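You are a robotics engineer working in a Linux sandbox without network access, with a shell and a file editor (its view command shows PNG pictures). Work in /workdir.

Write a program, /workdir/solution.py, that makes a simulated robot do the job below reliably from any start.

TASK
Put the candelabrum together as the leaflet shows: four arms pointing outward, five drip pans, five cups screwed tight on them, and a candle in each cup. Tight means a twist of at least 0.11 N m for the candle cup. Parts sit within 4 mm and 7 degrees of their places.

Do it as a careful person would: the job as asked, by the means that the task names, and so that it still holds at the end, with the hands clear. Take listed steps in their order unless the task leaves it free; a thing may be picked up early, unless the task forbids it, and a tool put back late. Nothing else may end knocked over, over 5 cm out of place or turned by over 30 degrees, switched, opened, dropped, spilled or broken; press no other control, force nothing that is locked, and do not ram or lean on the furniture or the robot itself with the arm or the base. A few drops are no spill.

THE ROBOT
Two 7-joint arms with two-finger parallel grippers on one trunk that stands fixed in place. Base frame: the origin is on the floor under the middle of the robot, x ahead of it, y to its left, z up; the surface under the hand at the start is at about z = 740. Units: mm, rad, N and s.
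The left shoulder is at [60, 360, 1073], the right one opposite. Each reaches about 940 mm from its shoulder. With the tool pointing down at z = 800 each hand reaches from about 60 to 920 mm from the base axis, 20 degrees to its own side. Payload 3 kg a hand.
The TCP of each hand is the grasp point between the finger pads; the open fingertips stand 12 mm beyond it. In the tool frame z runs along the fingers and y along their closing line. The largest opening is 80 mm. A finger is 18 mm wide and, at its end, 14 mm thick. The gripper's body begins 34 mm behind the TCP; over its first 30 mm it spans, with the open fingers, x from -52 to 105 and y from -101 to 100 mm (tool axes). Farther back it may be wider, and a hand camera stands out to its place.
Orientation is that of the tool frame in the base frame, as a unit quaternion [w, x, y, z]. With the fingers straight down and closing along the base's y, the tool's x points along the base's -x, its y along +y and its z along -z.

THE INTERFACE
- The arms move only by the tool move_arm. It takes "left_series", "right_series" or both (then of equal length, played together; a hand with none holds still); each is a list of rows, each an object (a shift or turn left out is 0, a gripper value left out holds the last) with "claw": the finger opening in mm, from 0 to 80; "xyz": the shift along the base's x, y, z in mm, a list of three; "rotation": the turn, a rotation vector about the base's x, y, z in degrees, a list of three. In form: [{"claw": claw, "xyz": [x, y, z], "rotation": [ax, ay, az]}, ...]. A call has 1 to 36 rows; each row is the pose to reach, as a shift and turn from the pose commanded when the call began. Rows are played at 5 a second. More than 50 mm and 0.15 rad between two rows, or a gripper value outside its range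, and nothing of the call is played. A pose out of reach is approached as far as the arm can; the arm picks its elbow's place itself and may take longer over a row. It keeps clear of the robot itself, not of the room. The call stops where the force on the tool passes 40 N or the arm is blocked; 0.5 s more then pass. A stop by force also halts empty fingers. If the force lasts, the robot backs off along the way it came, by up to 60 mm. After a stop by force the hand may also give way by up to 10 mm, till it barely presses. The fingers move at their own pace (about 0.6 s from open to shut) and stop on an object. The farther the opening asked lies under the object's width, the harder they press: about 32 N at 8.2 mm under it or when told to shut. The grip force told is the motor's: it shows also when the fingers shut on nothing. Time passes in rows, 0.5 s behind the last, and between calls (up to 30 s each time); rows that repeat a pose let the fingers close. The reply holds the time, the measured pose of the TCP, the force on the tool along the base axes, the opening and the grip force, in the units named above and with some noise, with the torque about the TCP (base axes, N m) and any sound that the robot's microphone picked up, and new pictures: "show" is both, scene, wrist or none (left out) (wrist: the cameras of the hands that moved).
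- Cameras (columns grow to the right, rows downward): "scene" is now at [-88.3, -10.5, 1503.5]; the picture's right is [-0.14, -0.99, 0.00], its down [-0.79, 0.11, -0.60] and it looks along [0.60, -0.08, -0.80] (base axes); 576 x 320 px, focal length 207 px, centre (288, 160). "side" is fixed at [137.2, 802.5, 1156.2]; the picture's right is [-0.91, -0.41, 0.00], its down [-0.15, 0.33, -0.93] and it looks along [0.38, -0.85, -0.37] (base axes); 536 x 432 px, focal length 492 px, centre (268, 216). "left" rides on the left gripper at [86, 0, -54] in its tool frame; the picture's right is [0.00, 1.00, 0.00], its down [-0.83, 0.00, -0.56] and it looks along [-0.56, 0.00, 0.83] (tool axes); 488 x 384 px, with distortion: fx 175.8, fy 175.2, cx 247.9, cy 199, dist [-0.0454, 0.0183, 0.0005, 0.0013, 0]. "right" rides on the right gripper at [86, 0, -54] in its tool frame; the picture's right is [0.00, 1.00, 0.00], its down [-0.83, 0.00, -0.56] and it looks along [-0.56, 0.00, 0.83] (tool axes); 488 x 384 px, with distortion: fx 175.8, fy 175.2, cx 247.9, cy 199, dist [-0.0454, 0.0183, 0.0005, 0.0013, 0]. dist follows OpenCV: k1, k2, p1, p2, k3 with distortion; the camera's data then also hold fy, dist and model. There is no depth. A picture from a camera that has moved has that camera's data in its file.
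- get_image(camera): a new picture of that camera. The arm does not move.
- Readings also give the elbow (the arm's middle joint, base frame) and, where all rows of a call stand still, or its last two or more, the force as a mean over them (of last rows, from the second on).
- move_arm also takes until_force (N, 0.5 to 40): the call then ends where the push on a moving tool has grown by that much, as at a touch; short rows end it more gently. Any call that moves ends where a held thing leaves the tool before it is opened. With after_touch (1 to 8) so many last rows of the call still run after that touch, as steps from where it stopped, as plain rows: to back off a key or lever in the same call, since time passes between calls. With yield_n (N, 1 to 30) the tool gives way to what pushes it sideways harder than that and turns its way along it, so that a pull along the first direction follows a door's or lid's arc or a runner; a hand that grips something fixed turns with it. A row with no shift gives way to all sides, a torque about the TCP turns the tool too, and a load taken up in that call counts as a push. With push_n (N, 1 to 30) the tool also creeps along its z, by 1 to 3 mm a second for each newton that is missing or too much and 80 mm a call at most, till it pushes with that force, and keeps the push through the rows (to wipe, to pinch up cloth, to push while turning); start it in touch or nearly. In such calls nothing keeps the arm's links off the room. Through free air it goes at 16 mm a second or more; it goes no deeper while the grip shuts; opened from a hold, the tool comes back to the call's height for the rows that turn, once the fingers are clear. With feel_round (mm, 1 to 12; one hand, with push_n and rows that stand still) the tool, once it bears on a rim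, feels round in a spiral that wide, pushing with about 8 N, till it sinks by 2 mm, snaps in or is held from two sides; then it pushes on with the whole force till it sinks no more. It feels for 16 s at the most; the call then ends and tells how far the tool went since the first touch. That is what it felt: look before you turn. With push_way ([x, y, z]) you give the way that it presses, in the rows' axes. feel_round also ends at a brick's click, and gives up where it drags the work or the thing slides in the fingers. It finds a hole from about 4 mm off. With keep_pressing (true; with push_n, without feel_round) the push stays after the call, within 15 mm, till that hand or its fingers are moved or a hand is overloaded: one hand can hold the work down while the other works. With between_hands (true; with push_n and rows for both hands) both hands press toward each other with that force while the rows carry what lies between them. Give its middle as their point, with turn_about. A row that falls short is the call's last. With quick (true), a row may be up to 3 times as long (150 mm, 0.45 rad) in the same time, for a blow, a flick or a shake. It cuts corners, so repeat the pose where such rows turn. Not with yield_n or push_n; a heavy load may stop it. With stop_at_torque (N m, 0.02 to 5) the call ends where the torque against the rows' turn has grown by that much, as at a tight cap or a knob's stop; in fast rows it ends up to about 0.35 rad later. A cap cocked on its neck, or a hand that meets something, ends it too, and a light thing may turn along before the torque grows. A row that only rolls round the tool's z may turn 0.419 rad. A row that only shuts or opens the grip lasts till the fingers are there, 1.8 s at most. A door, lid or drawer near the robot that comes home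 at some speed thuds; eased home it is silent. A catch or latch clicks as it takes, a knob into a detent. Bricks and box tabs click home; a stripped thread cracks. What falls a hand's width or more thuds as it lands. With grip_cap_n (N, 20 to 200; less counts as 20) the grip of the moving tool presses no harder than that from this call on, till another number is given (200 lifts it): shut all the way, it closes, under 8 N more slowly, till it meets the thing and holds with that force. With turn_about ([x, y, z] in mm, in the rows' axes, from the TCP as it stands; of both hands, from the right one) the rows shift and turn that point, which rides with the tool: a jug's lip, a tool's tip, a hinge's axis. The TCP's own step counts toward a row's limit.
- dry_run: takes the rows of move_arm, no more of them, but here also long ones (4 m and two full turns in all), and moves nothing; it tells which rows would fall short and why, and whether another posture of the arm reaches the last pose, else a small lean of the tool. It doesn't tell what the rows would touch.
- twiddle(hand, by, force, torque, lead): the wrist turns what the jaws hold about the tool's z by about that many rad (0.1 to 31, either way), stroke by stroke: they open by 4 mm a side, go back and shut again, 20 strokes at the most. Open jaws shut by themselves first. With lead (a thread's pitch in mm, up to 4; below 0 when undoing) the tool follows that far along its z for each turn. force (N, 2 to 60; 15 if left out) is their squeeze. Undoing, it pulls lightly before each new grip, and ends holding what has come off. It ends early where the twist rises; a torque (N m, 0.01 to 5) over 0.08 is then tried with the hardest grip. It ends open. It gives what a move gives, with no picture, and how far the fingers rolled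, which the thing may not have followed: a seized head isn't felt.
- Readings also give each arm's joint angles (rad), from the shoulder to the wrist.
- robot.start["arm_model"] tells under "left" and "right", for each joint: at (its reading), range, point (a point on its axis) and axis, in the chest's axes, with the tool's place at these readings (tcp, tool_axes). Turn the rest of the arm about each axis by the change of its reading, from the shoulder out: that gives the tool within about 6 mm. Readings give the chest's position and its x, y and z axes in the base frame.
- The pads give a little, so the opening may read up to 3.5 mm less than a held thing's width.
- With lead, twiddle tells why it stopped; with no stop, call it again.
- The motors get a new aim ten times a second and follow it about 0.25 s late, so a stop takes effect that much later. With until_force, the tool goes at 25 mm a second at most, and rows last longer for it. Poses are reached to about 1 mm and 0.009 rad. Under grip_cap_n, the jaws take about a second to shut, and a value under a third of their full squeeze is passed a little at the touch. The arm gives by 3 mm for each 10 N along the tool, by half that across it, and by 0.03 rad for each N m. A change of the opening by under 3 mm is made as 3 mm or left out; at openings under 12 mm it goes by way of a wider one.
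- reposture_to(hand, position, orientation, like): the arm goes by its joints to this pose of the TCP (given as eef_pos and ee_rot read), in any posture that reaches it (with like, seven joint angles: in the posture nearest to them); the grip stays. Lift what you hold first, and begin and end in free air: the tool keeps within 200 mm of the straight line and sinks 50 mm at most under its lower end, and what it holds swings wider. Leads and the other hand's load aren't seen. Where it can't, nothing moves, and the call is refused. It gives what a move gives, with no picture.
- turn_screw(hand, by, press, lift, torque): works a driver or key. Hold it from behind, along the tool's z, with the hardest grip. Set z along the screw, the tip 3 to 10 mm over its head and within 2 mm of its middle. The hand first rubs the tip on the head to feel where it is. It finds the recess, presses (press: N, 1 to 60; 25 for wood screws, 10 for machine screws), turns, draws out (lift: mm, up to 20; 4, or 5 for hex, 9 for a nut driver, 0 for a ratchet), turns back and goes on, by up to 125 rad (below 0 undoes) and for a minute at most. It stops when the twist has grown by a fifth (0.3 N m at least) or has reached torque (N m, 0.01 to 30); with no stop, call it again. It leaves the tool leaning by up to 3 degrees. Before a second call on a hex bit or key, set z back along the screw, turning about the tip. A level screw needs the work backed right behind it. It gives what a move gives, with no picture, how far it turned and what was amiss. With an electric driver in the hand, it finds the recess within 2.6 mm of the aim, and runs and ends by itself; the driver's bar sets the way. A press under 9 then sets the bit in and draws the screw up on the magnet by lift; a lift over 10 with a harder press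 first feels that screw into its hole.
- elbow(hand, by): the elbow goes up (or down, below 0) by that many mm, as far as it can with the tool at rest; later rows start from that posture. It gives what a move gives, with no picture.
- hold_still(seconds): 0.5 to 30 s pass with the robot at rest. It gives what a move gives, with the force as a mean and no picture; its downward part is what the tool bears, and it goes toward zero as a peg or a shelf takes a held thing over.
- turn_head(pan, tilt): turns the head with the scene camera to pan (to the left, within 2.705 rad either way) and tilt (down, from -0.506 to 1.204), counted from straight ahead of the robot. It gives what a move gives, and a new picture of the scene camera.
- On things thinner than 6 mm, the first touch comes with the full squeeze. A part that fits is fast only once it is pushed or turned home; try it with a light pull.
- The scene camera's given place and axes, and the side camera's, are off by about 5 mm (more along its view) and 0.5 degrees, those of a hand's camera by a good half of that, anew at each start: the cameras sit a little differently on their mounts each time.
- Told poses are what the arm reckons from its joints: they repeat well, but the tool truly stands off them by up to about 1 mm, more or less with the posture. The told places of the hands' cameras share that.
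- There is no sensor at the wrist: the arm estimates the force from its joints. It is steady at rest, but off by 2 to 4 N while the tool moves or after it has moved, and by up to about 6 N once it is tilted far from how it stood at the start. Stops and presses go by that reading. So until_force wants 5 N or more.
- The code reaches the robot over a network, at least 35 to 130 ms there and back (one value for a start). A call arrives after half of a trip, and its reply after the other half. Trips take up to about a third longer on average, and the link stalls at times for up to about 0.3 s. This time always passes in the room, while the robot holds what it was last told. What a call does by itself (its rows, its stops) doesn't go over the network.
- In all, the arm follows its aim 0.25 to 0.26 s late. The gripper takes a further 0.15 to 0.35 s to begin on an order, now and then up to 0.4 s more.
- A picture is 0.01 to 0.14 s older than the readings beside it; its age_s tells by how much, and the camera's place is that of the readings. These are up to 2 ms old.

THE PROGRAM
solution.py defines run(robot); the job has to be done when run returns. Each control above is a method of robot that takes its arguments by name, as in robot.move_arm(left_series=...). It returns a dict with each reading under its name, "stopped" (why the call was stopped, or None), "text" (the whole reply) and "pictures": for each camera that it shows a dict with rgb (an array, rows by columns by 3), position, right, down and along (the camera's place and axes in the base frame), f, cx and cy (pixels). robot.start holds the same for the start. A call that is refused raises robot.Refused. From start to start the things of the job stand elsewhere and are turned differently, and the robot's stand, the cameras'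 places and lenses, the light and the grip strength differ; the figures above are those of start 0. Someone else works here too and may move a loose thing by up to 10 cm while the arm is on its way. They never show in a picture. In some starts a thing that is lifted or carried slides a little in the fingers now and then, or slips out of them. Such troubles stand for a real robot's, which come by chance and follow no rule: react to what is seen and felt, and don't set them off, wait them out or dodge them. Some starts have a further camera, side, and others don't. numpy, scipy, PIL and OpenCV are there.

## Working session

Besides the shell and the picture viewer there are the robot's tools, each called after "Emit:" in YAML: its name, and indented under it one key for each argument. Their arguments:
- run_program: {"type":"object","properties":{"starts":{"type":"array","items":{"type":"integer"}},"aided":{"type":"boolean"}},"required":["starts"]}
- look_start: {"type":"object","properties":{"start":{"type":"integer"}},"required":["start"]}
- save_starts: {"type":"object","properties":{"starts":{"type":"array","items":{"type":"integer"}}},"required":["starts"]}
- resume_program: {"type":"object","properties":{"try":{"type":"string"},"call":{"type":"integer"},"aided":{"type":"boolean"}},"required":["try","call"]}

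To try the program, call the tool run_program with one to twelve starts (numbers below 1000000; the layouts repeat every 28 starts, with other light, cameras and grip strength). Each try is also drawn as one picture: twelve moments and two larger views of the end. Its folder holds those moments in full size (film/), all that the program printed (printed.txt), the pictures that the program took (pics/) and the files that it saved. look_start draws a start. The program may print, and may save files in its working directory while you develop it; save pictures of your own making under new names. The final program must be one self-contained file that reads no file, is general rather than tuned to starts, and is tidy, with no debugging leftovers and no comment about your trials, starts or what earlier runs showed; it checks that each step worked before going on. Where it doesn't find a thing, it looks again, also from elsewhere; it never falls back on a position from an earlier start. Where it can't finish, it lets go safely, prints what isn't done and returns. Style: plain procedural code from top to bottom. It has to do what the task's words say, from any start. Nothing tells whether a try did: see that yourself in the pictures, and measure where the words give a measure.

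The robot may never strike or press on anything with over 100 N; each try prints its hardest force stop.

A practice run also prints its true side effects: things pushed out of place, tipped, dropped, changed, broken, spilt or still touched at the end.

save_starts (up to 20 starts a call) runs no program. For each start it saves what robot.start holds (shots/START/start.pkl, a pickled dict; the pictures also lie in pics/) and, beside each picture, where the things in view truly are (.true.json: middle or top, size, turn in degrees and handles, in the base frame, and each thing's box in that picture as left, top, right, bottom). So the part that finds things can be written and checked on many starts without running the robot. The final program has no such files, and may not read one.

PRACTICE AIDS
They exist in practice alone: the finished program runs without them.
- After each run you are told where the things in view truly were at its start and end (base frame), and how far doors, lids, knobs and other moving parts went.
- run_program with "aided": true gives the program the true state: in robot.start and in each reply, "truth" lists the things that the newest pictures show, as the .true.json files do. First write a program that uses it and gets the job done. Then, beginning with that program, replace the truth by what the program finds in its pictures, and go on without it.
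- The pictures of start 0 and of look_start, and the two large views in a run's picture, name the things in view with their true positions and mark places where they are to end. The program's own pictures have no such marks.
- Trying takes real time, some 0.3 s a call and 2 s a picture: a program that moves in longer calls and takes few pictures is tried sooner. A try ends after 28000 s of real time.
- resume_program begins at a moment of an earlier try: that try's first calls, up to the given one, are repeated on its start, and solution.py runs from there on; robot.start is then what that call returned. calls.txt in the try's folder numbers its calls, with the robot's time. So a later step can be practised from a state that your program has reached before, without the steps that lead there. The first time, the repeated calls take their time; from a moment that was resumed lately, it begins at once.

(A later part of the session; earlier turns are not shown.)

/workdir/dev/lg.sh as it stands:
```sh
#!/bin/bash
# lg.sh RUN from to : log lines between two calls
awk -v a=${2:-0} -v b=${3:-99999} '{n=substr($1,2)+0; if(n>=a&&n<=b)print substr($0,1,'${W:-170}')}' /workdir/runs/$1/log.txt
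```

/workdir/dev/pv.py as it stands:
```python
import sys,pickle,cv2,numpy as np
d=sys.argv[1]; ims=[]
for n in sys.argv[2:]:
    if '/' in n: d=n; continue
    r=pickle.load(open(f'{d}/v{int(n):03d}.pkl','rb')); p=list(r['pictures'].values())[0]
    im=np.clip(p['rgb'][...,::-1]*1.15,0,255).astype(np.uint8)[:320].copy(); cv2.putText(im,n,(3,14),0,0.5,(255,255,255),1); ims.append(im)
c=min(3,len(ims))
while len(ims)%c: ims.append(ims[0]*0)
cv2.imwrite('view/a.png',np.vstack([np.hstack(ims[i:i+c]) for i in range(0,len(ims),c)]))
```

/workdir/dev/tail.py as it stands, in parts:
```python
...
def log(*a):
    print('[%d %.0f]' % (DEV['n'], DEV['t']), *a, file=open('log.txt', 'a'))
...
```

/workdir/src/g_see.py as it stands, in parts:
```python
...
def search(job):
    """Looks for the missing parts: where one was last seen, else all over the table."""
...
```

```bash
cd /workdir; W=200 dev/lg.sh 020_start25 225 247; echo ...; W=200 dev/lg.sh 020_start25 295 305; echo; W=150 dev/lg.sh 020_start10 366 480 | grep -v "held\|refresh\|mounted arm\|mounted foot"
```

```text
[226 692]    found arm(494.5 -191.7 744.1 yaw -89.6 sl 81.4) m0.50 c0.72
[229 718]    repostured right [-0.394, -0.552, 0.003, 2.641, 0.003, 1.051, -0.393] (399.7 -499.7 1059.9 yaw 0 tilt 0 lean 0)
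[231 718] PLAN arm(494.5 -191.7 744.1 yaw -89.6 sl 81.4) m0.50 c0.72 right (461.7 -279.7 756.6 yaw 0 tilt 24 lean 0) -> None (495.9 -209.7 774.5 yaw 148 tilt -57 lean 0) cost 14.0
[233 728]    refresh arm(491.9 -191.9 745.3 yaw -90.8 sl 83.4) m0.63 c0.93 by [-2.67 -0.26  1.23]  ERR [-0.6  0.5  0.3]
[233 728]    refresh cup(494.8 -334.3 740.2 yaw -29.9 sl 0.1) m0.72 c0.93 by [ 0.15 -0.49 -0.08]  
[238 737]    held arm gap 21.1 met 0.73 by [-0.44  0.16 -0.37] [-0.16  0.24  0.29] ERR [-0.  -0.3  0.9]
[239 737]    dry 6 (495.8 -209.5 774.2 yaw 149 tilt -59 lean 0) right hand would fall short: row 2, 3, 4, 5 (row 2: joint 6, 7 at its end (1 is at the shoulder); short by 13.0 mm and 0.436 rad; anothe
[239 737]   set down (495.8 -209.5 774.2 yaw 149 tilt -59 lean 0) slant 0
[240 746]    off aim right [-13.13 -22.38  -1.5 ] [ 22.69 -15.06 -45.08] (477.8 -241.8 840.0 yaw -100.0 sl 159.1)
[240 746] TROUBLE the hand fell short of its aim
[241 747]    off aim right [ -1.3  -1.1 -33.7] [-0.09 -0.5  -0.02] (464.7 -264.2 878.5 yaw -146.0 sl 174.4)
[242 747]    dry 5 (495.8 -209.5 774.2 yaw 149 tilt -59 lean 0) right hand would fall short: row 1, 2, 3, 4 (row 1: joint 6, 7 at its end (1 is at the shoulder); short by 16.0 mm and 0.541 rad; anothe
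[242 747]   set down (495.8 -209.5 774.2 yaw 149 tilt -59 lean 0) slant 0
[243 751]    off aim right [-22.9  -38.09   1.86] [ 46.92 -13.07 -73.54] (486.1 -226.2 841.4 yaw -65.4 sl 140.2)
[243 751] TROUBLE the hand fell short of its aim
[244 752]    off aim right [ -1.4  -0.4 -33.4] [ 0.36 -0.    0.02] (463.2 -264.3 883.3 yaw -143.6 sl 174.5)
[245 752]    dry 5 (495.8 -209.5 774.2 yaw 149 tilt -59 lean 0) right hand would fall short: row 1, 2, 3, 4 (row 1: joint 6, 7 at its end (1 is at the shoulder); short by 16.0 mm and 0.524 rad; anothe
[245 752]   set down (495.8 -209.5 774.2 yaw 149 tilt -59 lean 0) slant 0
[246 756]    off aim right [-24.61 -39.25   5.27] [ 48.27 -11.54 -73.3 ] (486.1 -225.2 842.8 yaw -63.1 sl 139.2)
[246 756] TROUBLE the hand fell short of its aim
[247 757]    off aim right [ -1.   -0.5 -33.9] [0. 0. 0.] (461.5 -264.5 888.1 yaw -141.2 sl 174.6)
...
[295 829]    dry 3 (511.5 -222.1 774.2 yaw 119 tilt -59 lean 0) right hand would fall short: row 1, 2, 3 (row 1: joint 5, 6 at its end (1 is at the shoulder); short by 50.0 mm and 0.541 rad; another p
[296 829]    dry 4 (495.8 -209.5 774.2 yaw 149 tilt -59 lean 0) right hand would fall short: row 1, 2 (row 1: joint 5, 6 at its end (1 is at the shoulder); short by 30.0 mm and 0.436 rad; another post
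[296 829]   set down (495.8 -209.5 774.2 yaw 149 tilt -59 lean 0) slant 0
[297 832]    off aim right [-45.7  -45.81  78.61] [ 56.61  10.99 -55.05] (494.5 -210.8 842.3 yaw -32.9 sl 122.2)
[297 832] TROUBLE the hand fell short of its aim
[298 833]    off aim right [ -0.5   0.  -30.1] [ 0.47 -1.1   0.02] (448.8 -256.6 960.9 yaw -100.5 sl 166.3)
[299 833]   set down (475.9 -206.3 774.2 yaw 179 tilt -59 lean 0) slant 0
[304 852]    lowered [ 0.25 -0.09 -3.11] [0.9, -3.3, 1.2] True

[369 1138] SEARCH {'pan': 1} [array([446.63, -86.04, 744.7 ])]
[372 1151]    found pan(447.0 -86.3 740.0 yaw 0.0 sl 0.0) m0.85 c0.95
[374 1151] PLAN pan(447.0 -86.3 740.0 yaw 0.0 sl 0.0) m0.85 c0.95 right (445.1 -86.3 755.6 yaw -180 tilt -12 lean 0) -> 3 (673.1 -177.9 849.9 yaw -6 t
[383 1187]    goal (673.8 -176.8 849.7 yaw -6 tilt -12 lean 0) target (672.1 -176.7 834.3 yaw -45.5 sl 0.0)
[386 1192]    lowered [ 0.54 -0.03  0.27] [0.9, 0.3, 3.4] True
[389 1195]    mounted pan 3 (672.3 -176.4 834.4 yaw -45.5 sl 1.1) met 0.75 shown 0.99 col 1.00 by [0.25 0.29 0.11] ERR [0.4 0.5 0.4]
[389 1195] REVIEW cup
[392 1208]    mounted pan 0 (672.0 -22.2 834.4 yaw 43.9 sl 1.1) met 0.69 shown 0.99 col 0.96 by [-0.23  0.09  0.13] ERR [0.1 0.9 0.4]
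[392 1208]    mounted pan 1 (517.5 -21.1 834.6 yaw 134.5 sl 1.1) met 0.74 shown 0.99 col 0.87 by [ 0.76 -0.03  0.28] ERR [-0.6  0.9  0.6]
[392 1208]    mounted pan 2 (517.3 -175.2 834.7 yaw -135.7 sl 1.1) met 0.73 shown 0.99 col 0.91 by [1.09 0.13 0.44] ERR [-0.8  1.7  0.7]
[392 1208]    mounted pan 3 (671.2 -177.0 834.7 yaw -45.8 sl 1.1) met 0.68 shown 0.99 col 0.94 by [-0.72  0.51  0.44] ERR [-0.7 -0.1  0.7]
[392 1208]    mounted pan 4 (594.1 -99.5 862.2 yaw 45.3 sl 0.0) met 0.63 shown 1.00 col 0.96 by [-1.33 -0.09  0.22] ERR [-0.9  0.5  0.2]
[396 1218] PLAN cup(411.2 22.9 740.4 yaw 0.0 sl 0.0) m0.74 c0.92 left (411.2 22.9 766.4 yaw -165 tilt 0 lean 0) -> 1 (517.5 -21.1 862.3 yaw -50 tilt 0
[405 1244]    mounted pan 1 (517.5 -22.6 835.2 yaw 134.5 sl 1.1) met 0.63 shown 0.99 col 1.00 by [-0.03 -1.46  0.91] ERR [-0.6 -0.5  1.2]
[405 1244]    goal (518.2 -23.5 862.5 yaw -50 tilt -0 lean 0) target (517.4 -22.6 836.3 yaw 134.5 sl 0.0)
[408 1248]    lowered [-0.37  0.24 -2.3 ] [-0.1, -2.2, 0.7] False
[408 1248]    OTHER STUD -2.2989907936199643
[411 1256]    mounted pan 4 (595.1 -101.1 862.6 yaw 45.3 sl 0.0) met 0.54 shown 1.00 col 0.98 by [ 0.93 -1.68  0.62] ERR [ 0.1 -1.1  0.6]
[411 1256]    goal (594.7 -102.1 889.6 yaw -120 tilt -1 lean 0) target (595.1 -101.1 864.0 yaw 45.3 sl 0.0)
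[414 1260]    lowered [ 0.17 -0.45  8.6 ] [-0.8, -2.1, -0.2] True
[416 1262]    lowered [0.27 0.35 7.9 ] [-2.1, -1.5, 0.1] True
[418 1265]    lowered [-0.33  0.75  1.7 ] [-1.6, -0.7, 0.6] True
[421 1268]    mounted cup 4 (595.1 -100.7 868.1 yaw 45.3 sl 0.0) met 0.82 shown 0.98 col 1.00 by [0.01 0.46 4.12] ERR [ 0.1 -0.7  1.1]
[422 1273] TIGHTEN 4
[423 1277]    mounted cup 4 (594.8 -100.3 867.9 yaw 45.3 sl 0.0) met 0.78 shown 0.98 col 0.99 by [-0.27  0.4   3.86] ERR [-0.2 -0.3  0.9]
[426 1344]    twiddle right 17 0.2 17.0 7 [-0.2   0.78 -2.9 ] 179.3 44.4
[428 1369]    STOP twiddle the twist at the wrist rose to the torque asked for
[428 1369]    twiddle right 6 0.2 1.92 3 [ 0.5   0.28 -0.4 ] 179.7 42.7
[430 1383]    STOP twiddle the twist at the wrist rose to the torque asked for
[430 1383]    twiddle right 3 0.2 0.384 2 [0.3  0.98 0.  ] 179.8 44.7
[432 1386]    mounted cup 4 (594.7 -100.0 864.9 yaw 45.3 sl 0.0) met 0.82 shown 0.97 col 1.00 by [-0.11  0.31  0.95] ERR [-0.3  0.   0.9]
[434 1386] PLAN cup(774.7 -132.6 741.3 yaw 0.0 sl 0.0) m0.71 c0.88 right (774.7 -132.6 767.3 yaw -15 tilt 0 lean 0) -> 2 (517.3 -175.3 862.3 yaw 49 ti
[442 1406]    mounted pan 2 (517.5 -176.4 834.4 yaw -135.7 sl 1.1) met 0.65 shown 0.98 col 1.00 by [ 0.2  -1.18  0.13] ERR [-0.6  0.5  0.4]
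[442 1406]    goal (517.4 -176.2 862.4 yaw 49 tilt -0 lean -0) target (517.5 -176.4 836.3 yaw -135.7 sl 0.0)
[445 1410]    lowered [-0.39 -0.78  1.05] [0.7, 1.1, 1.4] True
[448 1413]    mounted cup 2 (516.8 -177.0 840.0 yaw -135.7 sl 1.1) met 0.79 shown 0.99 col 0.99 by [-0.64 -0.57  3.68] 
[448 1413] TIGHTEN 2
[449 1416]    mounted cup 2 (517.0 -176.9 839.6 yaw -135.7 sl 1.1) met 0.81 shown 0.98 col 1.00 by [0.21 0.08 3.32] 
[452 1482]    twiddle right 17 0.2 17.0 7 [-0.14  0.33 -0.2 ] 179.1 44.7
[454 1510]    STOP twiddle the twist at the wrist rose to the torque asked for
[454 1510]    twiddle right 6 0.2 2.409 3 [-0.64  1.03  1.5 ] 179.7 44.4
[456 1524]    STOP twiddle the twist at the wrist rose to the torque asked for
[456 1524]    twiddle right 3 0.2 0.035 2 [-0.04  1.43  1.7 ] 179.7 42.9
[458 1526]    mounted cup 2 (517.3 -177.6 837.6 yaw -135.7 sl 1.1) met 0.76 shown 0.97 col 0.99 by [ 0.22 -0.71  1.28] 
[460 1526] PLAN cup(864.0 -307.2 740.0 yaw 0.0 sl 0.0) m0.70 c0.96 right (863.3 -307.6 765.9 yaw 30 tilt 12 lean 0) -> 3 (671.9 -177.5 862.2 yaw 144 t
[468 1542] DROP carry cup (796.5 -262.1 878.5 yaw 66 tilt 12 lean 0)
[469 1545]    SOUND ['heard: thud']
[471 1548] TROUBLE the part isn't in the fingers
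[472 1550] REVIEW cup
[475 1564]    mounted pan 0 (672.2 -22.5 834.5 yaw 44.2 sl 1.1) met 0.69 shown 0.99 col 0.96 by [ 0.02 -0.31  0.17] ERR [0.3 0.6 0.5]
[475 1564]    mounted pan 1 (512.7 -22.6 834.2 yaw 134.7 sl 1.1) met 0.22 shown 0.99 col 0.09 by [-4.59  0.1  -0.09] 
[475 1564]    mounted pan 2 (517.0 -175.7 834.4 yaw -136.0 sl 1.1) met 0.71 shown 0.71 col 0.82 by [0.25 2.2  0.09] ERR [-1.   1.2  0.4]
[475 1564]    mounted pan 3 (671.2 -177.3 834.6 yaw -46.1 sl 1.1) met 0.72 shown 0.99 col 0.94 by [ 0.09 -0.03  0.31] ERR [-0.7 -0.4  0.6]
[475 1564]    mounted pan 4 (594.0 -99.1 862.1 yaw 45.0 sl 0.0) met 0.64 shown 0.71 col 0.90 by [-0.87  0.93  0.09] ERR [-1.   0.9  0.1]
[475 1564]    mounted pan 1 (518.7 -22.0 834.2 yaw 134.7 sl 1.1) met 0.24 shown 0.99 col 0.10 by [ 1.5  -0.9  -0.08] 
[475 1564]    mounted cup 2 (517.0 -176.5 836.7 yaw -136.0 sl 1.1) met 0.70 shown 0.98 col 0.97 by [-0.06 -0.71  0.38] 
[475 1564]    mounted cup 4 (594.4 -99.4 864.5 yaw 45.0 sl 0.0) met 0.60 shown 0.97 col 0.99 by [ 0.45 -0.37  0.46] ERR [-0.6  0.6  0.5]
[475 1564]    mounted cup 0 (679.8 -19.6 831.4 yaw 44.2 sl 1.1) met 0.28 shown 0.83 col 0.02 by [ 7.6   2.83 -4.89] 
[475 1564]    mounted cup 3 (668.6 -173.9 820.5 yaw -46.1 sl 1.1) met 0.33 shown 0.49 col 0.06 by [ -2.63   3.4  -15.8 ] 
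[475 1564]    LOST {'pan': 1, 'cup': 1}
[475 1564] SEARCH {'pan': 1, 'cup': 1} [array([ 796.45, -262.05,  918.38]), array([594.53, -99.3 , 740.  ])]
[479 1587]    found cup(795.3 -263.0 739.8 yaw 0.0 sl 0.0) m0.73 c0.94
[479 1587]    found pan(574.1 -182.7 755.6 yaw -0.5 sl 166.0) m0.60 c0.95
[480 1587] PLAN pan(574.1 -182.7 755.6 yaw -0.5 sl 166.0) m0.60 c0.95 right (595.4 -222.7 758.2 yaw -72 tilt -48 lean -0) -> FETCH 13 False [[-27.0, 1
```

```bash
cd /workdir; W=170 dev/lg.sh 020_start10 398 421 | grep "held\|SOUND\|STOP"; sed -n '405,413p' runs/020_start10/calls.txt | cut -c1-200; python3 dev/pv.py runs/020_start10 405 411 421; grep -h -B1 "OTHER STUD" runs/020*/log.txt | grep lowered
```

```text
[404 1236]    held cup gap 27.5 met 0.83 by [ 0.56 -0.29 -0.15] [-0.02 -0.2   0.06] ERR [ 0.6 -0.   0.3]
[405 1244]    held cup gap 27.5 met 0.76 by [0.39 0.28 0.02] [ 0.1  -0.04  0.11] ERR [-0.4 -0.6  0.5]
[411 1256]    held cup gap 27.5 met 0.75 by [-0.27 -0.17 -0.6 ] [-0.05 -0.06  0.08] ERR [-0.3 -0.   1.4]
405 1244.2 s move_arm
406 1245.6 s move_arm
407 1246.5 s move_arm
408 1248.5 s move_arm
409 1250.4 s move_arm
410 1250.5 s dry_run
411 1255.7 s move_arm
412 1257.2 s move_arm
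413 1258.1 s move_arm
[408 1248]    lowered [-0.37  0.24 -2.3 ] [-0.1, -2.2, 0.7] False
[738 2604]    lowered [-0.22 -0.16 -2.22] [0.4, 2.2, 0.0] False
[557 1888]    lowered [ 0.14  0.17 -2.26] [-0.3, 1.5, -1.1] False
[351 1118]    lowered [ 0.12  0.51 -2.36] [0.6, 1.7, 0.7] False
[738 2234]    lowered [ 0.13 -0.15 -2.39] [-0.9, -0.5, 2.9] False
[417 1294]    lowered [-0.51 -0.03 -2.62] [0.4, -0.9, 1.3] False
[399 1290]    lowered [-0.73 -0.26 -2.64] [0.2, 0.5, -1.6] False
```

View /workdir/view/a.png

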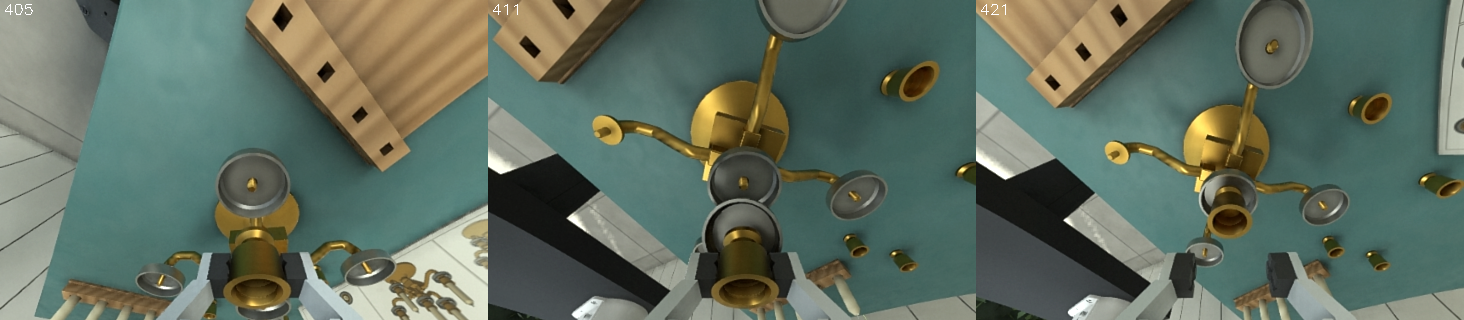

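```bash
cd /workdir; python3 - <<'E'
import glob,re,numpy as np
V={}
for f in sorted(glob.glob('runs/020*/log.txt')):
    kind=None; last=None; out=[]
    for l in open(f):
        m=re.search(r'PLAN (\w+).* (left|right) .*-> (\w+)',l)
        if m: kind=m[1] if m[3].isdigit() else None; hand=m[2]; last=None
        m=re.search(r'lowered \[(.*?)\] \[(.*?)\] (\w+)',l)
        if m and kind: last=(float(m[1].split()[2]),float(m[2].split(',')[2]),m[3])
        if 'OTHER STUD' in l: out.append('(%s%.1f)'%(hand[0],last[0])); last=None
        if last and 'mounted '+kind in l:
            V.setdefault((kind,hand),[]).append(last[0])
            if kind=='cup': out.append('%s%.1f%s'%(hand[0],last[0],'' if last[2]=='True' else '?f%.1f'%last[1]))
            last=None
    print(f[5:16],*out)
for k,v in sorted(V.items()): print(k,len(v),np.mean(v).round(2),np.std(v).round(2),min(v),max(v))
E
cat dev/x_thread.py | head -50; grep -l "OTHER\|twiddle" runs/01[0-6]*/log.txt
```

```text
020_start1/
020_start10 (l-2.3) l1.7 r1.1 l0.5 r1.1 r0.4?f6.1
020_start20 r0.5 r1.8 (r-2.2) r0.5 r0.9 r0.6?f5.8
020_start22 l0.9 r0.5 (r-2.3) r0.7 r1.0 r1.2 r1.8?f2.0
020_start23 l2.0 r1.3 (r-2.4) r0.8 r1.1?f5.8 r0.9
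020_start25 r0.3 (r-2.4) r0.0 r1.1 r1.2 r0.5?f5.7
020_start26 l1.5 r0.6 r0.6?f3.3 r0.5?f4.4 r1.1
020_start3/ r0.7 (r-2.6) r0.6 r-0.9 r-1.0 r-1.1?f3.7 r0.2 r1.1
020_start5/ r0.5 r0.6?f4.0 (r-2.6) r0.6 r0.2 r0.6?f4.9
020_start7/ r0.6?f5.7 r1.0?f6.4 r0.7 r0.5?f5.3 r1.5
('arm', 'left') 14 0.8 0.56 0.06 2.41
('arm', 'right') 26 0.44 0.66 -2.03 1.17
('candle', 'right') 45 1.32 0.34 0.47 2.02
('cup', 'left') 5 1.32 0.57 0.48 2.03
('cup', 'right') 43 0.66 0.6 -1.1 1.83
('pan', 'left') 30 0.54 0.48 -0.39 1.53
('pan', 'right') 21 0.31 0.44 -0.25 1.77
_put_in = put_in
_loose = loose
def loose(job, kinds=ORDER):
    return [t for t in _loose(job, kinds) if not t.get('done')]
def ident(job, kind, pose):
    L = [t for t in job['robot'].start['truth'] if t['name'].endswith(kind)]
    return next((i + 1 for i, t in enumerate(L) if length(apply(pose, CEN[kind]) - t['centre']) < 15), '?')
def put_in(job):
    load, hand = job["load"], job["load"]["hand"]
    kind = load['thing']['kind']
    log('IDENT', kind, ident(job, kind, load['thing']['pose']), '->', load['place'])
    if kind != 'cup': return _put_in(job)
    for place in range(5):
        cost, goal, _ = best_goal(job, hand, load['thing'], load['held'], load['width'], lambda *a: [(0, seat(job, kind, place) @ turn(z=s) @ inverse(load['held']), place) for s in range(0, 360, 20)], obstacles(job))
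        if cost == np.inf: log('TRY', place, 'unreachable'); continue
        view = look_from(job, hand, shift(*25 * np.cross(goal[:3, 1], UP) + (DEPTH[kind] + 25) * UP) @ goal)
        measure_load(job, view); measure_mounted(job, view, bearer(job, kind, place))
        target = seat(job, kind, place)
        spin = heading(goal[:, 1]) - heading((target @ inverse(load["held"]))[:, 1])
        goal = raised(target @ turn(z=spin) @ inverse(load["held"]), THREAD)
        left = first = lower(job, hand, goal, DEPTH[kind] - THREAD)
        if left > 3:
            move(job, hand, [job["aim"][hand]], hold=2, push_n=6, feel_round=2, push_way=[0, 0, -1])
            note_reply(job, hand, job["now"])
            log('   FELT', (tool_pose(job, hand) - goal)[:3, 3], job['now'][hand + '_wrist_force'])
            move(job, hand, [raised(job['aim'][hand], 2)], stride=2)
            move(job, hand, [raised(job['aim'][hand], -14)], stride=2, until_force=TOUCH)
            left = (tool_pose(job, hand) - goal)[2, 3]
        log('TRY', place, '%.1f %.1f' % (first, left))
        move(job, hand, [turn(*[0, 0, 0]) @ shift(*target[:3, 3]) @ turn(z=40) @ shift(*-target[:3, 3]) @ job['aim'][hand]], stride=30)
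        go(job, hand, [raised(job['aim'][hand], 20)], stride=3)
    set_down(job)
    job['things'][-1]['done'] = True
    if not loose(job, ['cup']): raise SystemExit
runs/010_start0/log.txt
runs/013_start0/log.txt
runs/013_start2/log.txt
runs/014_start3/log.txt
runs/014_start4/log.txt
runs/016_start0/log.txt
runs/016_start1/log.txt
runs/016_start3/log.txt
runs/016_start4/log.txt
```

```bash
cd /workdir && ls dev dev/src runs | head -120 && wc -l dev/src/* && cat dev/src/a_head.py dev/src/b_shapes.py
```

```text
dev:
a.py
b.py
bench.pkl
bench.py
build.py
c.py
cam.py
core.py
e1.py
e10.py
e11.py
e2.py
e3.py
e4.py
e5.py
e6.py
e7.py
e8.py
e9.py
ed.py
lg.sh
lib0.py
map.py
mkbench.py
mont.py
pv.py
shapefit.py
shp.py
sidefit.py
solution_019.py
src_019
src_ctx3
t5.py
t6.py
t7.py
t8.py
t9.py
tail.py
tr.sh
x_cal.py
x_drop.py
x_shape.py
x_short.py
x_thread.py

runs:
003_start0
004_start0
005_start0
006_start1
007_start0
007_start1
007_start2
007_start3
007_start4
007_start5
007_start6
007_start7
007_start8
007_start9
008_start0
008_start1
008_start2
008_start3
008_start4
008_start5
009_start0
009_start1
010_start0
010_start1
011_start0
012_start0
013_start0
013_start2
013_start3
014_start3
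014_start4
015_start5
015_start6
015_start7
016_start0
016_start1
016_start3
016_start4
017_start0
017_start1
017_start2
017_start20
017_start21
017_start22
017_start4
017_start5
017_start6
017_start7
017_start8
017_start9
018_start10
018_start11
018_start12
018_start13
018_start14
018_start15
018_start16
018_start17
018_start18
018_start19
018_start2
018_start8
019_start10
019_start19
019_start20
019_start21
019_start22
019_start23
019_start24
019_start25
019_start26
019_start27
020_start1ls: cannot access 'dev/src': No such file or directory
wc: 'dev/src/*': No such file or directory
```

```bash
cd /workdir && cat dev/src/h_job.py
```

```text
cat: dev/src/h_job.py: No such file or directory
```

```bash
cd /workdir && ls . src && wc -l src/* && cat src/a_head.py src/b_shapes.py; cat dev/build.py dev/ed.py
```

```text
.:
dev
pics
runs
shots
solution.py
src
src_v018
start0
view

src:
a_head.py
b_shapes.py
c_vision.py
d_find.py
e_move.py
f_plan.py
g_see.py
h_job.py
   69 src/a_head.py
  114 src/b_shapes.py
  173 src/c_vision.py
  226 src/d_find.py
  119 src/e_move.py
  351 src/f_plan.py
  247 src/g_see.py
  406 src/h_job.py
 1705 total
"""Puts the candelabrum together: four arms, five drip pans, five cups, five candles.

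Lengths are in mm and angles in degrees. A pose is a 4 x 4 matrix in the base frame.
A thing is a dict with its kind and its pose; `job` holds all that is known so far.
"""
import re
from contextlib import suppress
from itertools import product

import cv2
import numpy as np
from scipy.spatial import cKDTree
from scipy.spatial.transform import Rotation

TABLE = 740.0
UP = np.array([0.0, 0.0, 1.0])
HANDS = ("left", "right")
SIDE = {"left": 1, "right": -1}


# ---------------------------------------------------------------- poses

def turn(x=0.0, y=0.0, z=0.0):
    """The pose that turns by this rotation vector."""
    pose = np.eye(4)
    pose[:3, :3] = cv2.Rodrigues(np.radians([x, y, z], dtype=float))[0]
    return pose


def shift(x=0.0, y=0.0, z=0.0):
    pose = np.eye(4)
    pose[:3, 3] = x, y, z
    return pose


def inverse(pose):
    return np.linalg.inv(pose)


def apply(pose, points):
    return np.asarray(points, float) @ pose[:3, :3].T + pose[:3, 3]


def length(vectors):
    return np.linalg.norm(vectors, axis=-1)


def unit(vectors):
    return vectors / np.maximum(length(vectors), 1e-9)[..., None]


def heading(vector):
    return np.degrees(np.arctan2(vector[1], vector[0]))


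def wrap(angle):
    return (angle + 180) % 360 - 180


def turn_between(first, second):
    """The rotation vector, in base axes, that takes the first pose's turn to the second's."""
    return Rotation.from_matrix(second[:3, :3] @ first[:3, :3].T).as_rotvec(degrees=True)


def slant(pose):
    """How far the z axis of a pose leans from upright."""
    return np.degrees(np.arccos(np.clip(pose[2, 2], -1, 1)))


# ---------------------------------------------------------------- shapes

BLOCK_TOP = 82.0        # the face of the foot that has the sockets
SOCKET_OUT = 21.0
PEG_LENGTH = 20.0
DROOP = 1.1             # of an arm in its socket
ARM_SEAT = (88.0, 0.0, 34.0)    # the collar that bears a pan, on an arm and on the foot
FOOT_SEAT = (0.0, 0.0, 122.0)
STUD_HEIGHT = 12.0
PAN_FLOOR = 2.0
CUP_FLOOR = 14.0
CUP_HEIGHT = 34.0
THREAD = 3.0            # how far a cup is screwed down
ARM_PATH = [(6, 29), (22.3, 32.5), (38.8, 22.4), (60.8, 7.2), (79.3, 6.6), (87, 17.6), (88, 26)]


def lathe(profile, at=(0, 0, 0), sides=32):
    """Rings of a turned piece from (radius, height) pairs, listed upward on its outside."""
    angle = np.arange(sides) * 2 * np.pi / sides
    return np.array([np.c_[r * np.cos(angle), r * np.sin(angle), np.full(sides, z)] for r, z in profile]) + at


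def prism(sections):
    """Rings of a piece from rectangular sections (x from, x to, y from, y to, z), closed at its ends."""
    rings = np.array([[(x1, y1, z), (x0, y1, z), (x0, y0, z), (x1, y0, z)] for x0, x1, y0, y1, z in sections], float)
    return np.array([0 * rings[0] + rings[0].mean(0), *rings, 0 * rings[0] + rings[-1].mean(0)])


def square(profile, at=(0, 0, 0)):
    return prism([(-half, half, -half, half, z) for half, z in profile]) + at


def tube(path, radius, sides=20):
    """Rings of a bent tube from (x, z) points along its middle."""
    middle = np.array([(x, 0, z) for x, z in path], float)
    ahead = unit(np.diff(middle, axis=0))
    ahead = unit(np.vstack([ahead[:1], ahead]) + np.vstack([ahead, ahead[-1:]]))
    angle = np.arange(sides)[:, None] * 2 * np.pi / sides
    across = np.array([0.0, 1.0, 0.0])
    return np.array([m + radius * (np.cos(angle) * across + np.sin(angle) * np.cross(a, across))
                     for m, a in zip(middle, ahead)])


def make_shape(pieces, spacing=1.5):
    """Triangles of these pieces, and points along their edges with the two faces that meet there."""
    triangles, edges = [], []
    for rings in pieces:
        onward = np.roll(rings, -1, axis=1)
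        normal = unit(np.cross(onward[1:] - rings[:-1], rings[1:] - onward[:-1]))
        triangles += [np.stack([rings[:-1], onward[:-1], onward[1:]], 2).reshape(-1, 3, 3),
                      np.stack([rings[:-1], onward[1:], rings[1:]], 2).reshape(-1, 3, 3)]
        edges += [np.stack([rings[1:-1], onward[1:-1], normal[:-1], normal[1:]], 2).reshape(-1, 4, 3),
                  np.stack([rings[:-1], rings[1:], normal, np.roll(normal, 1, axis=1)], 2).reshape(-1, 4, 3)]
    edges = np.vstack(edges)
    edges = edges[length(edges[:, 1] - edges[:, 0]) > 0.2]
    span = edges[:, 1] - edges[:, 0]
    count = np.ceil(length(span) / spacing).astype(int)
    of = np.repeat(np.arange(len(edges)), count)
    along = np.concatenate([(np.arange(n) + 0.5) / n for n in count])
    points = edges[of, 0] + along[:, None] * span[of]
    skin = points[np.unique(np.round(points / 4), axis=0, return_index=True)[1]]
    return {"pieces": pieces, "triangles": np.vstack(triangles), "points": points, "tangents": unit(span)[of],
            "lengths": (length(span) / count)[of], "faces": edges[of, 2:],
            "sharp": (edges[of, 2] * edges[of, 3]).sum(1) < 0.5, "cloud": skin,
            "core": np.array([skin[near].mean(0) for near in cKDTree(skin).query_ball_point(skin, 12)])}


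def collar_and_stud(seat):
    return lathe([(0, -9), (5.5, -9), (11, -4), (11, 0), (3, 0), (3, 11), (2, STUD_HEIGHT), (0, STUD_HEIGHT)], seat)


def fingers_shape(gap):
    """Both fingers and the gripper's body in the tool frame, a little oversize."""
    pieces = [prism([(-32, 32, -105, 105, -75), (-22, 22, -105, 105, -33)])]
    sections = [(13, 8, 44, -36), (13, 8, 32, -22), (10, 7, 16, -7), (10, -0.5, 16, -6.5), (10, -0.5, 15, 13)]
    for side in (1, -1):
        pieces.append(prism([(-x, x, *sorted([side * (gap / 2 + a), side * (gap / 2 + b)]), z)
                             for x, a, b, z in sections]))
    return make_shape(pieces, 50)


SHAPES = {
    "foot": make_shape([
        lathe([(0, 0), (61.1, 0), (61.1, 9), (20, 16), (8, 28), (13, 34), (13, 46), (8, 53), (8, 62)], sides=64),
        square([(31, 62), (31, BLOCK_TOP)]),
        lathe([(8, BLOCK_TOP), (8, 102), (10.5, 107), (6, 118)]),
        collar_and_stud(FOOT_SEAT),
        *[square([(5, 0), (5, 0.1)], apply(turn(z=a), (SOCKET_OUT, 0, BLOCK_TOP)))[1:] for a in (0, 90, 180, 270)]]),
    "arm": make_shape([
        square([(4, 0), (5, 1.3), (5, PEG_LENGTH), (6.6, PEG_LENGTH), (6.6, 35.5)]),
        tube(ARM_PATH, 5.3),
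        collar_and_stud(ARM_SEAT)]),
    "pan": make_shape([
        lathe([(3.5, 0), (22.2, 0), (25, 12), (23, 12), (20.5, 3.5), (18, PAN_FLOOR), (3.5, PAN_FLOOR), (3.5, 0)],
              sides=48)]),
    "cup": make_shape([
        lathe([(3.3, 10), (3.3, 0), (12, 0), (12, 2.7), (8, 6), (8, 8.8), (13.2, 12.3), (13.8, 27), (16, CUP_HEIGHT),
               (12.3, CUP_HEIGHT), (10.6, 24), (10.6, 17), (8, CUP_FLOOR), (0, CUP_FLOOR)])]),
    "candle": make_shape([lathe([(0, 0), (9, 0), (10, 3), (10, 81.8), (4, 90), (0, 90.5)])]),
    "rack": make_shape([lathe([(11, 0), (16, 0), (16, 15), (11, 15), (11, 0)], sides=12)]),
    "leaflet": make_shape([prism([(0.576 * z, 0.576 * z + 4, -210, 210, z) for z in np.linspace(0, 257, 18)])], 10),
}
COLOURS = {"foot": "brass", "arm": "brass", "pan": "pale", "cup": "brass", "candle": "pale", "leaflet": "paper"}
# The ways in which each kind can rest: on the table, an arm also in the jig and a candle in its rack.
RESTS = {
    "foot": [np.eye(4)],
    "leaflet": [np.eye(4)],
    "arm": [turn(y=2), shift(z=8)] + [shift(z=4.6) @ turn(y=-0.6) @ turn(x=side * 79) for side in (1, -1)],
    "pan": [np.eye(4), shift(z=12) @ turn(x=180)],
    "cup": [np.eye(4), shift(z=CUP_HEIGHT) @ turn(x=180), shift(-16, 0, 14) @ turn(y=90)],
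    "candle": [shift(z=5), shift(-45, 0, 10) @ turn(y=90)],
}


import glob,sys,re
src=''.join(open(f).read() for f in sorted(glob.glob('/workdir/src/*.py')))
if sys.argv[1:]==['final']:
    src=''.join(l for l in src.splitlines(True) if not l.rstrip().endswith('#D')).rstrip()+'\n'
else:
    for f in sys.argv[1:]:
        if f.endswith('.py'): src+='\n'+open(f).read()
    src+=open('/workdir/dev/tail.py').read()
    for f in sys.argv[1:]:
        if f.endswith('.pkl'): src+="DEV['resume']=pickle.load(open('/workdir/%s','rb')); DEV['n']=%d\n"%(f,int(re.findall(r'job(\d+)',f)[0]))
open('/workdir/solution.py','w').write(src); compile(src,'s','exec'); print(len(src.splitlines()),'lines')
import glob
def sub(a,b):
    fs=[f for f in glob.glob('/workdir/src/*.py') if a in open(f).read()]
    assert len(fs)==1 and open(fs[0]).read().count(a)==1,(fs,a)
    s=open(fs[0]).read(); open(fs[0],'w').write(s.replace(a,b))
def fn(text):
    import re
    name=re.match(r'\s*def (\w+)',text).group(1)
    for f in glob.glob('/workdir/src/*.py'):
        s=open(f).read(); m=re.search(r'^def %s\(.*?(?=\n\n\n|\Z)'%name,s,re.S|re.M)
        if m: open(f,'w').write(s[:m.start()]+text.strip('\n')+s[m.end():]); return
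    assert 0,name
```

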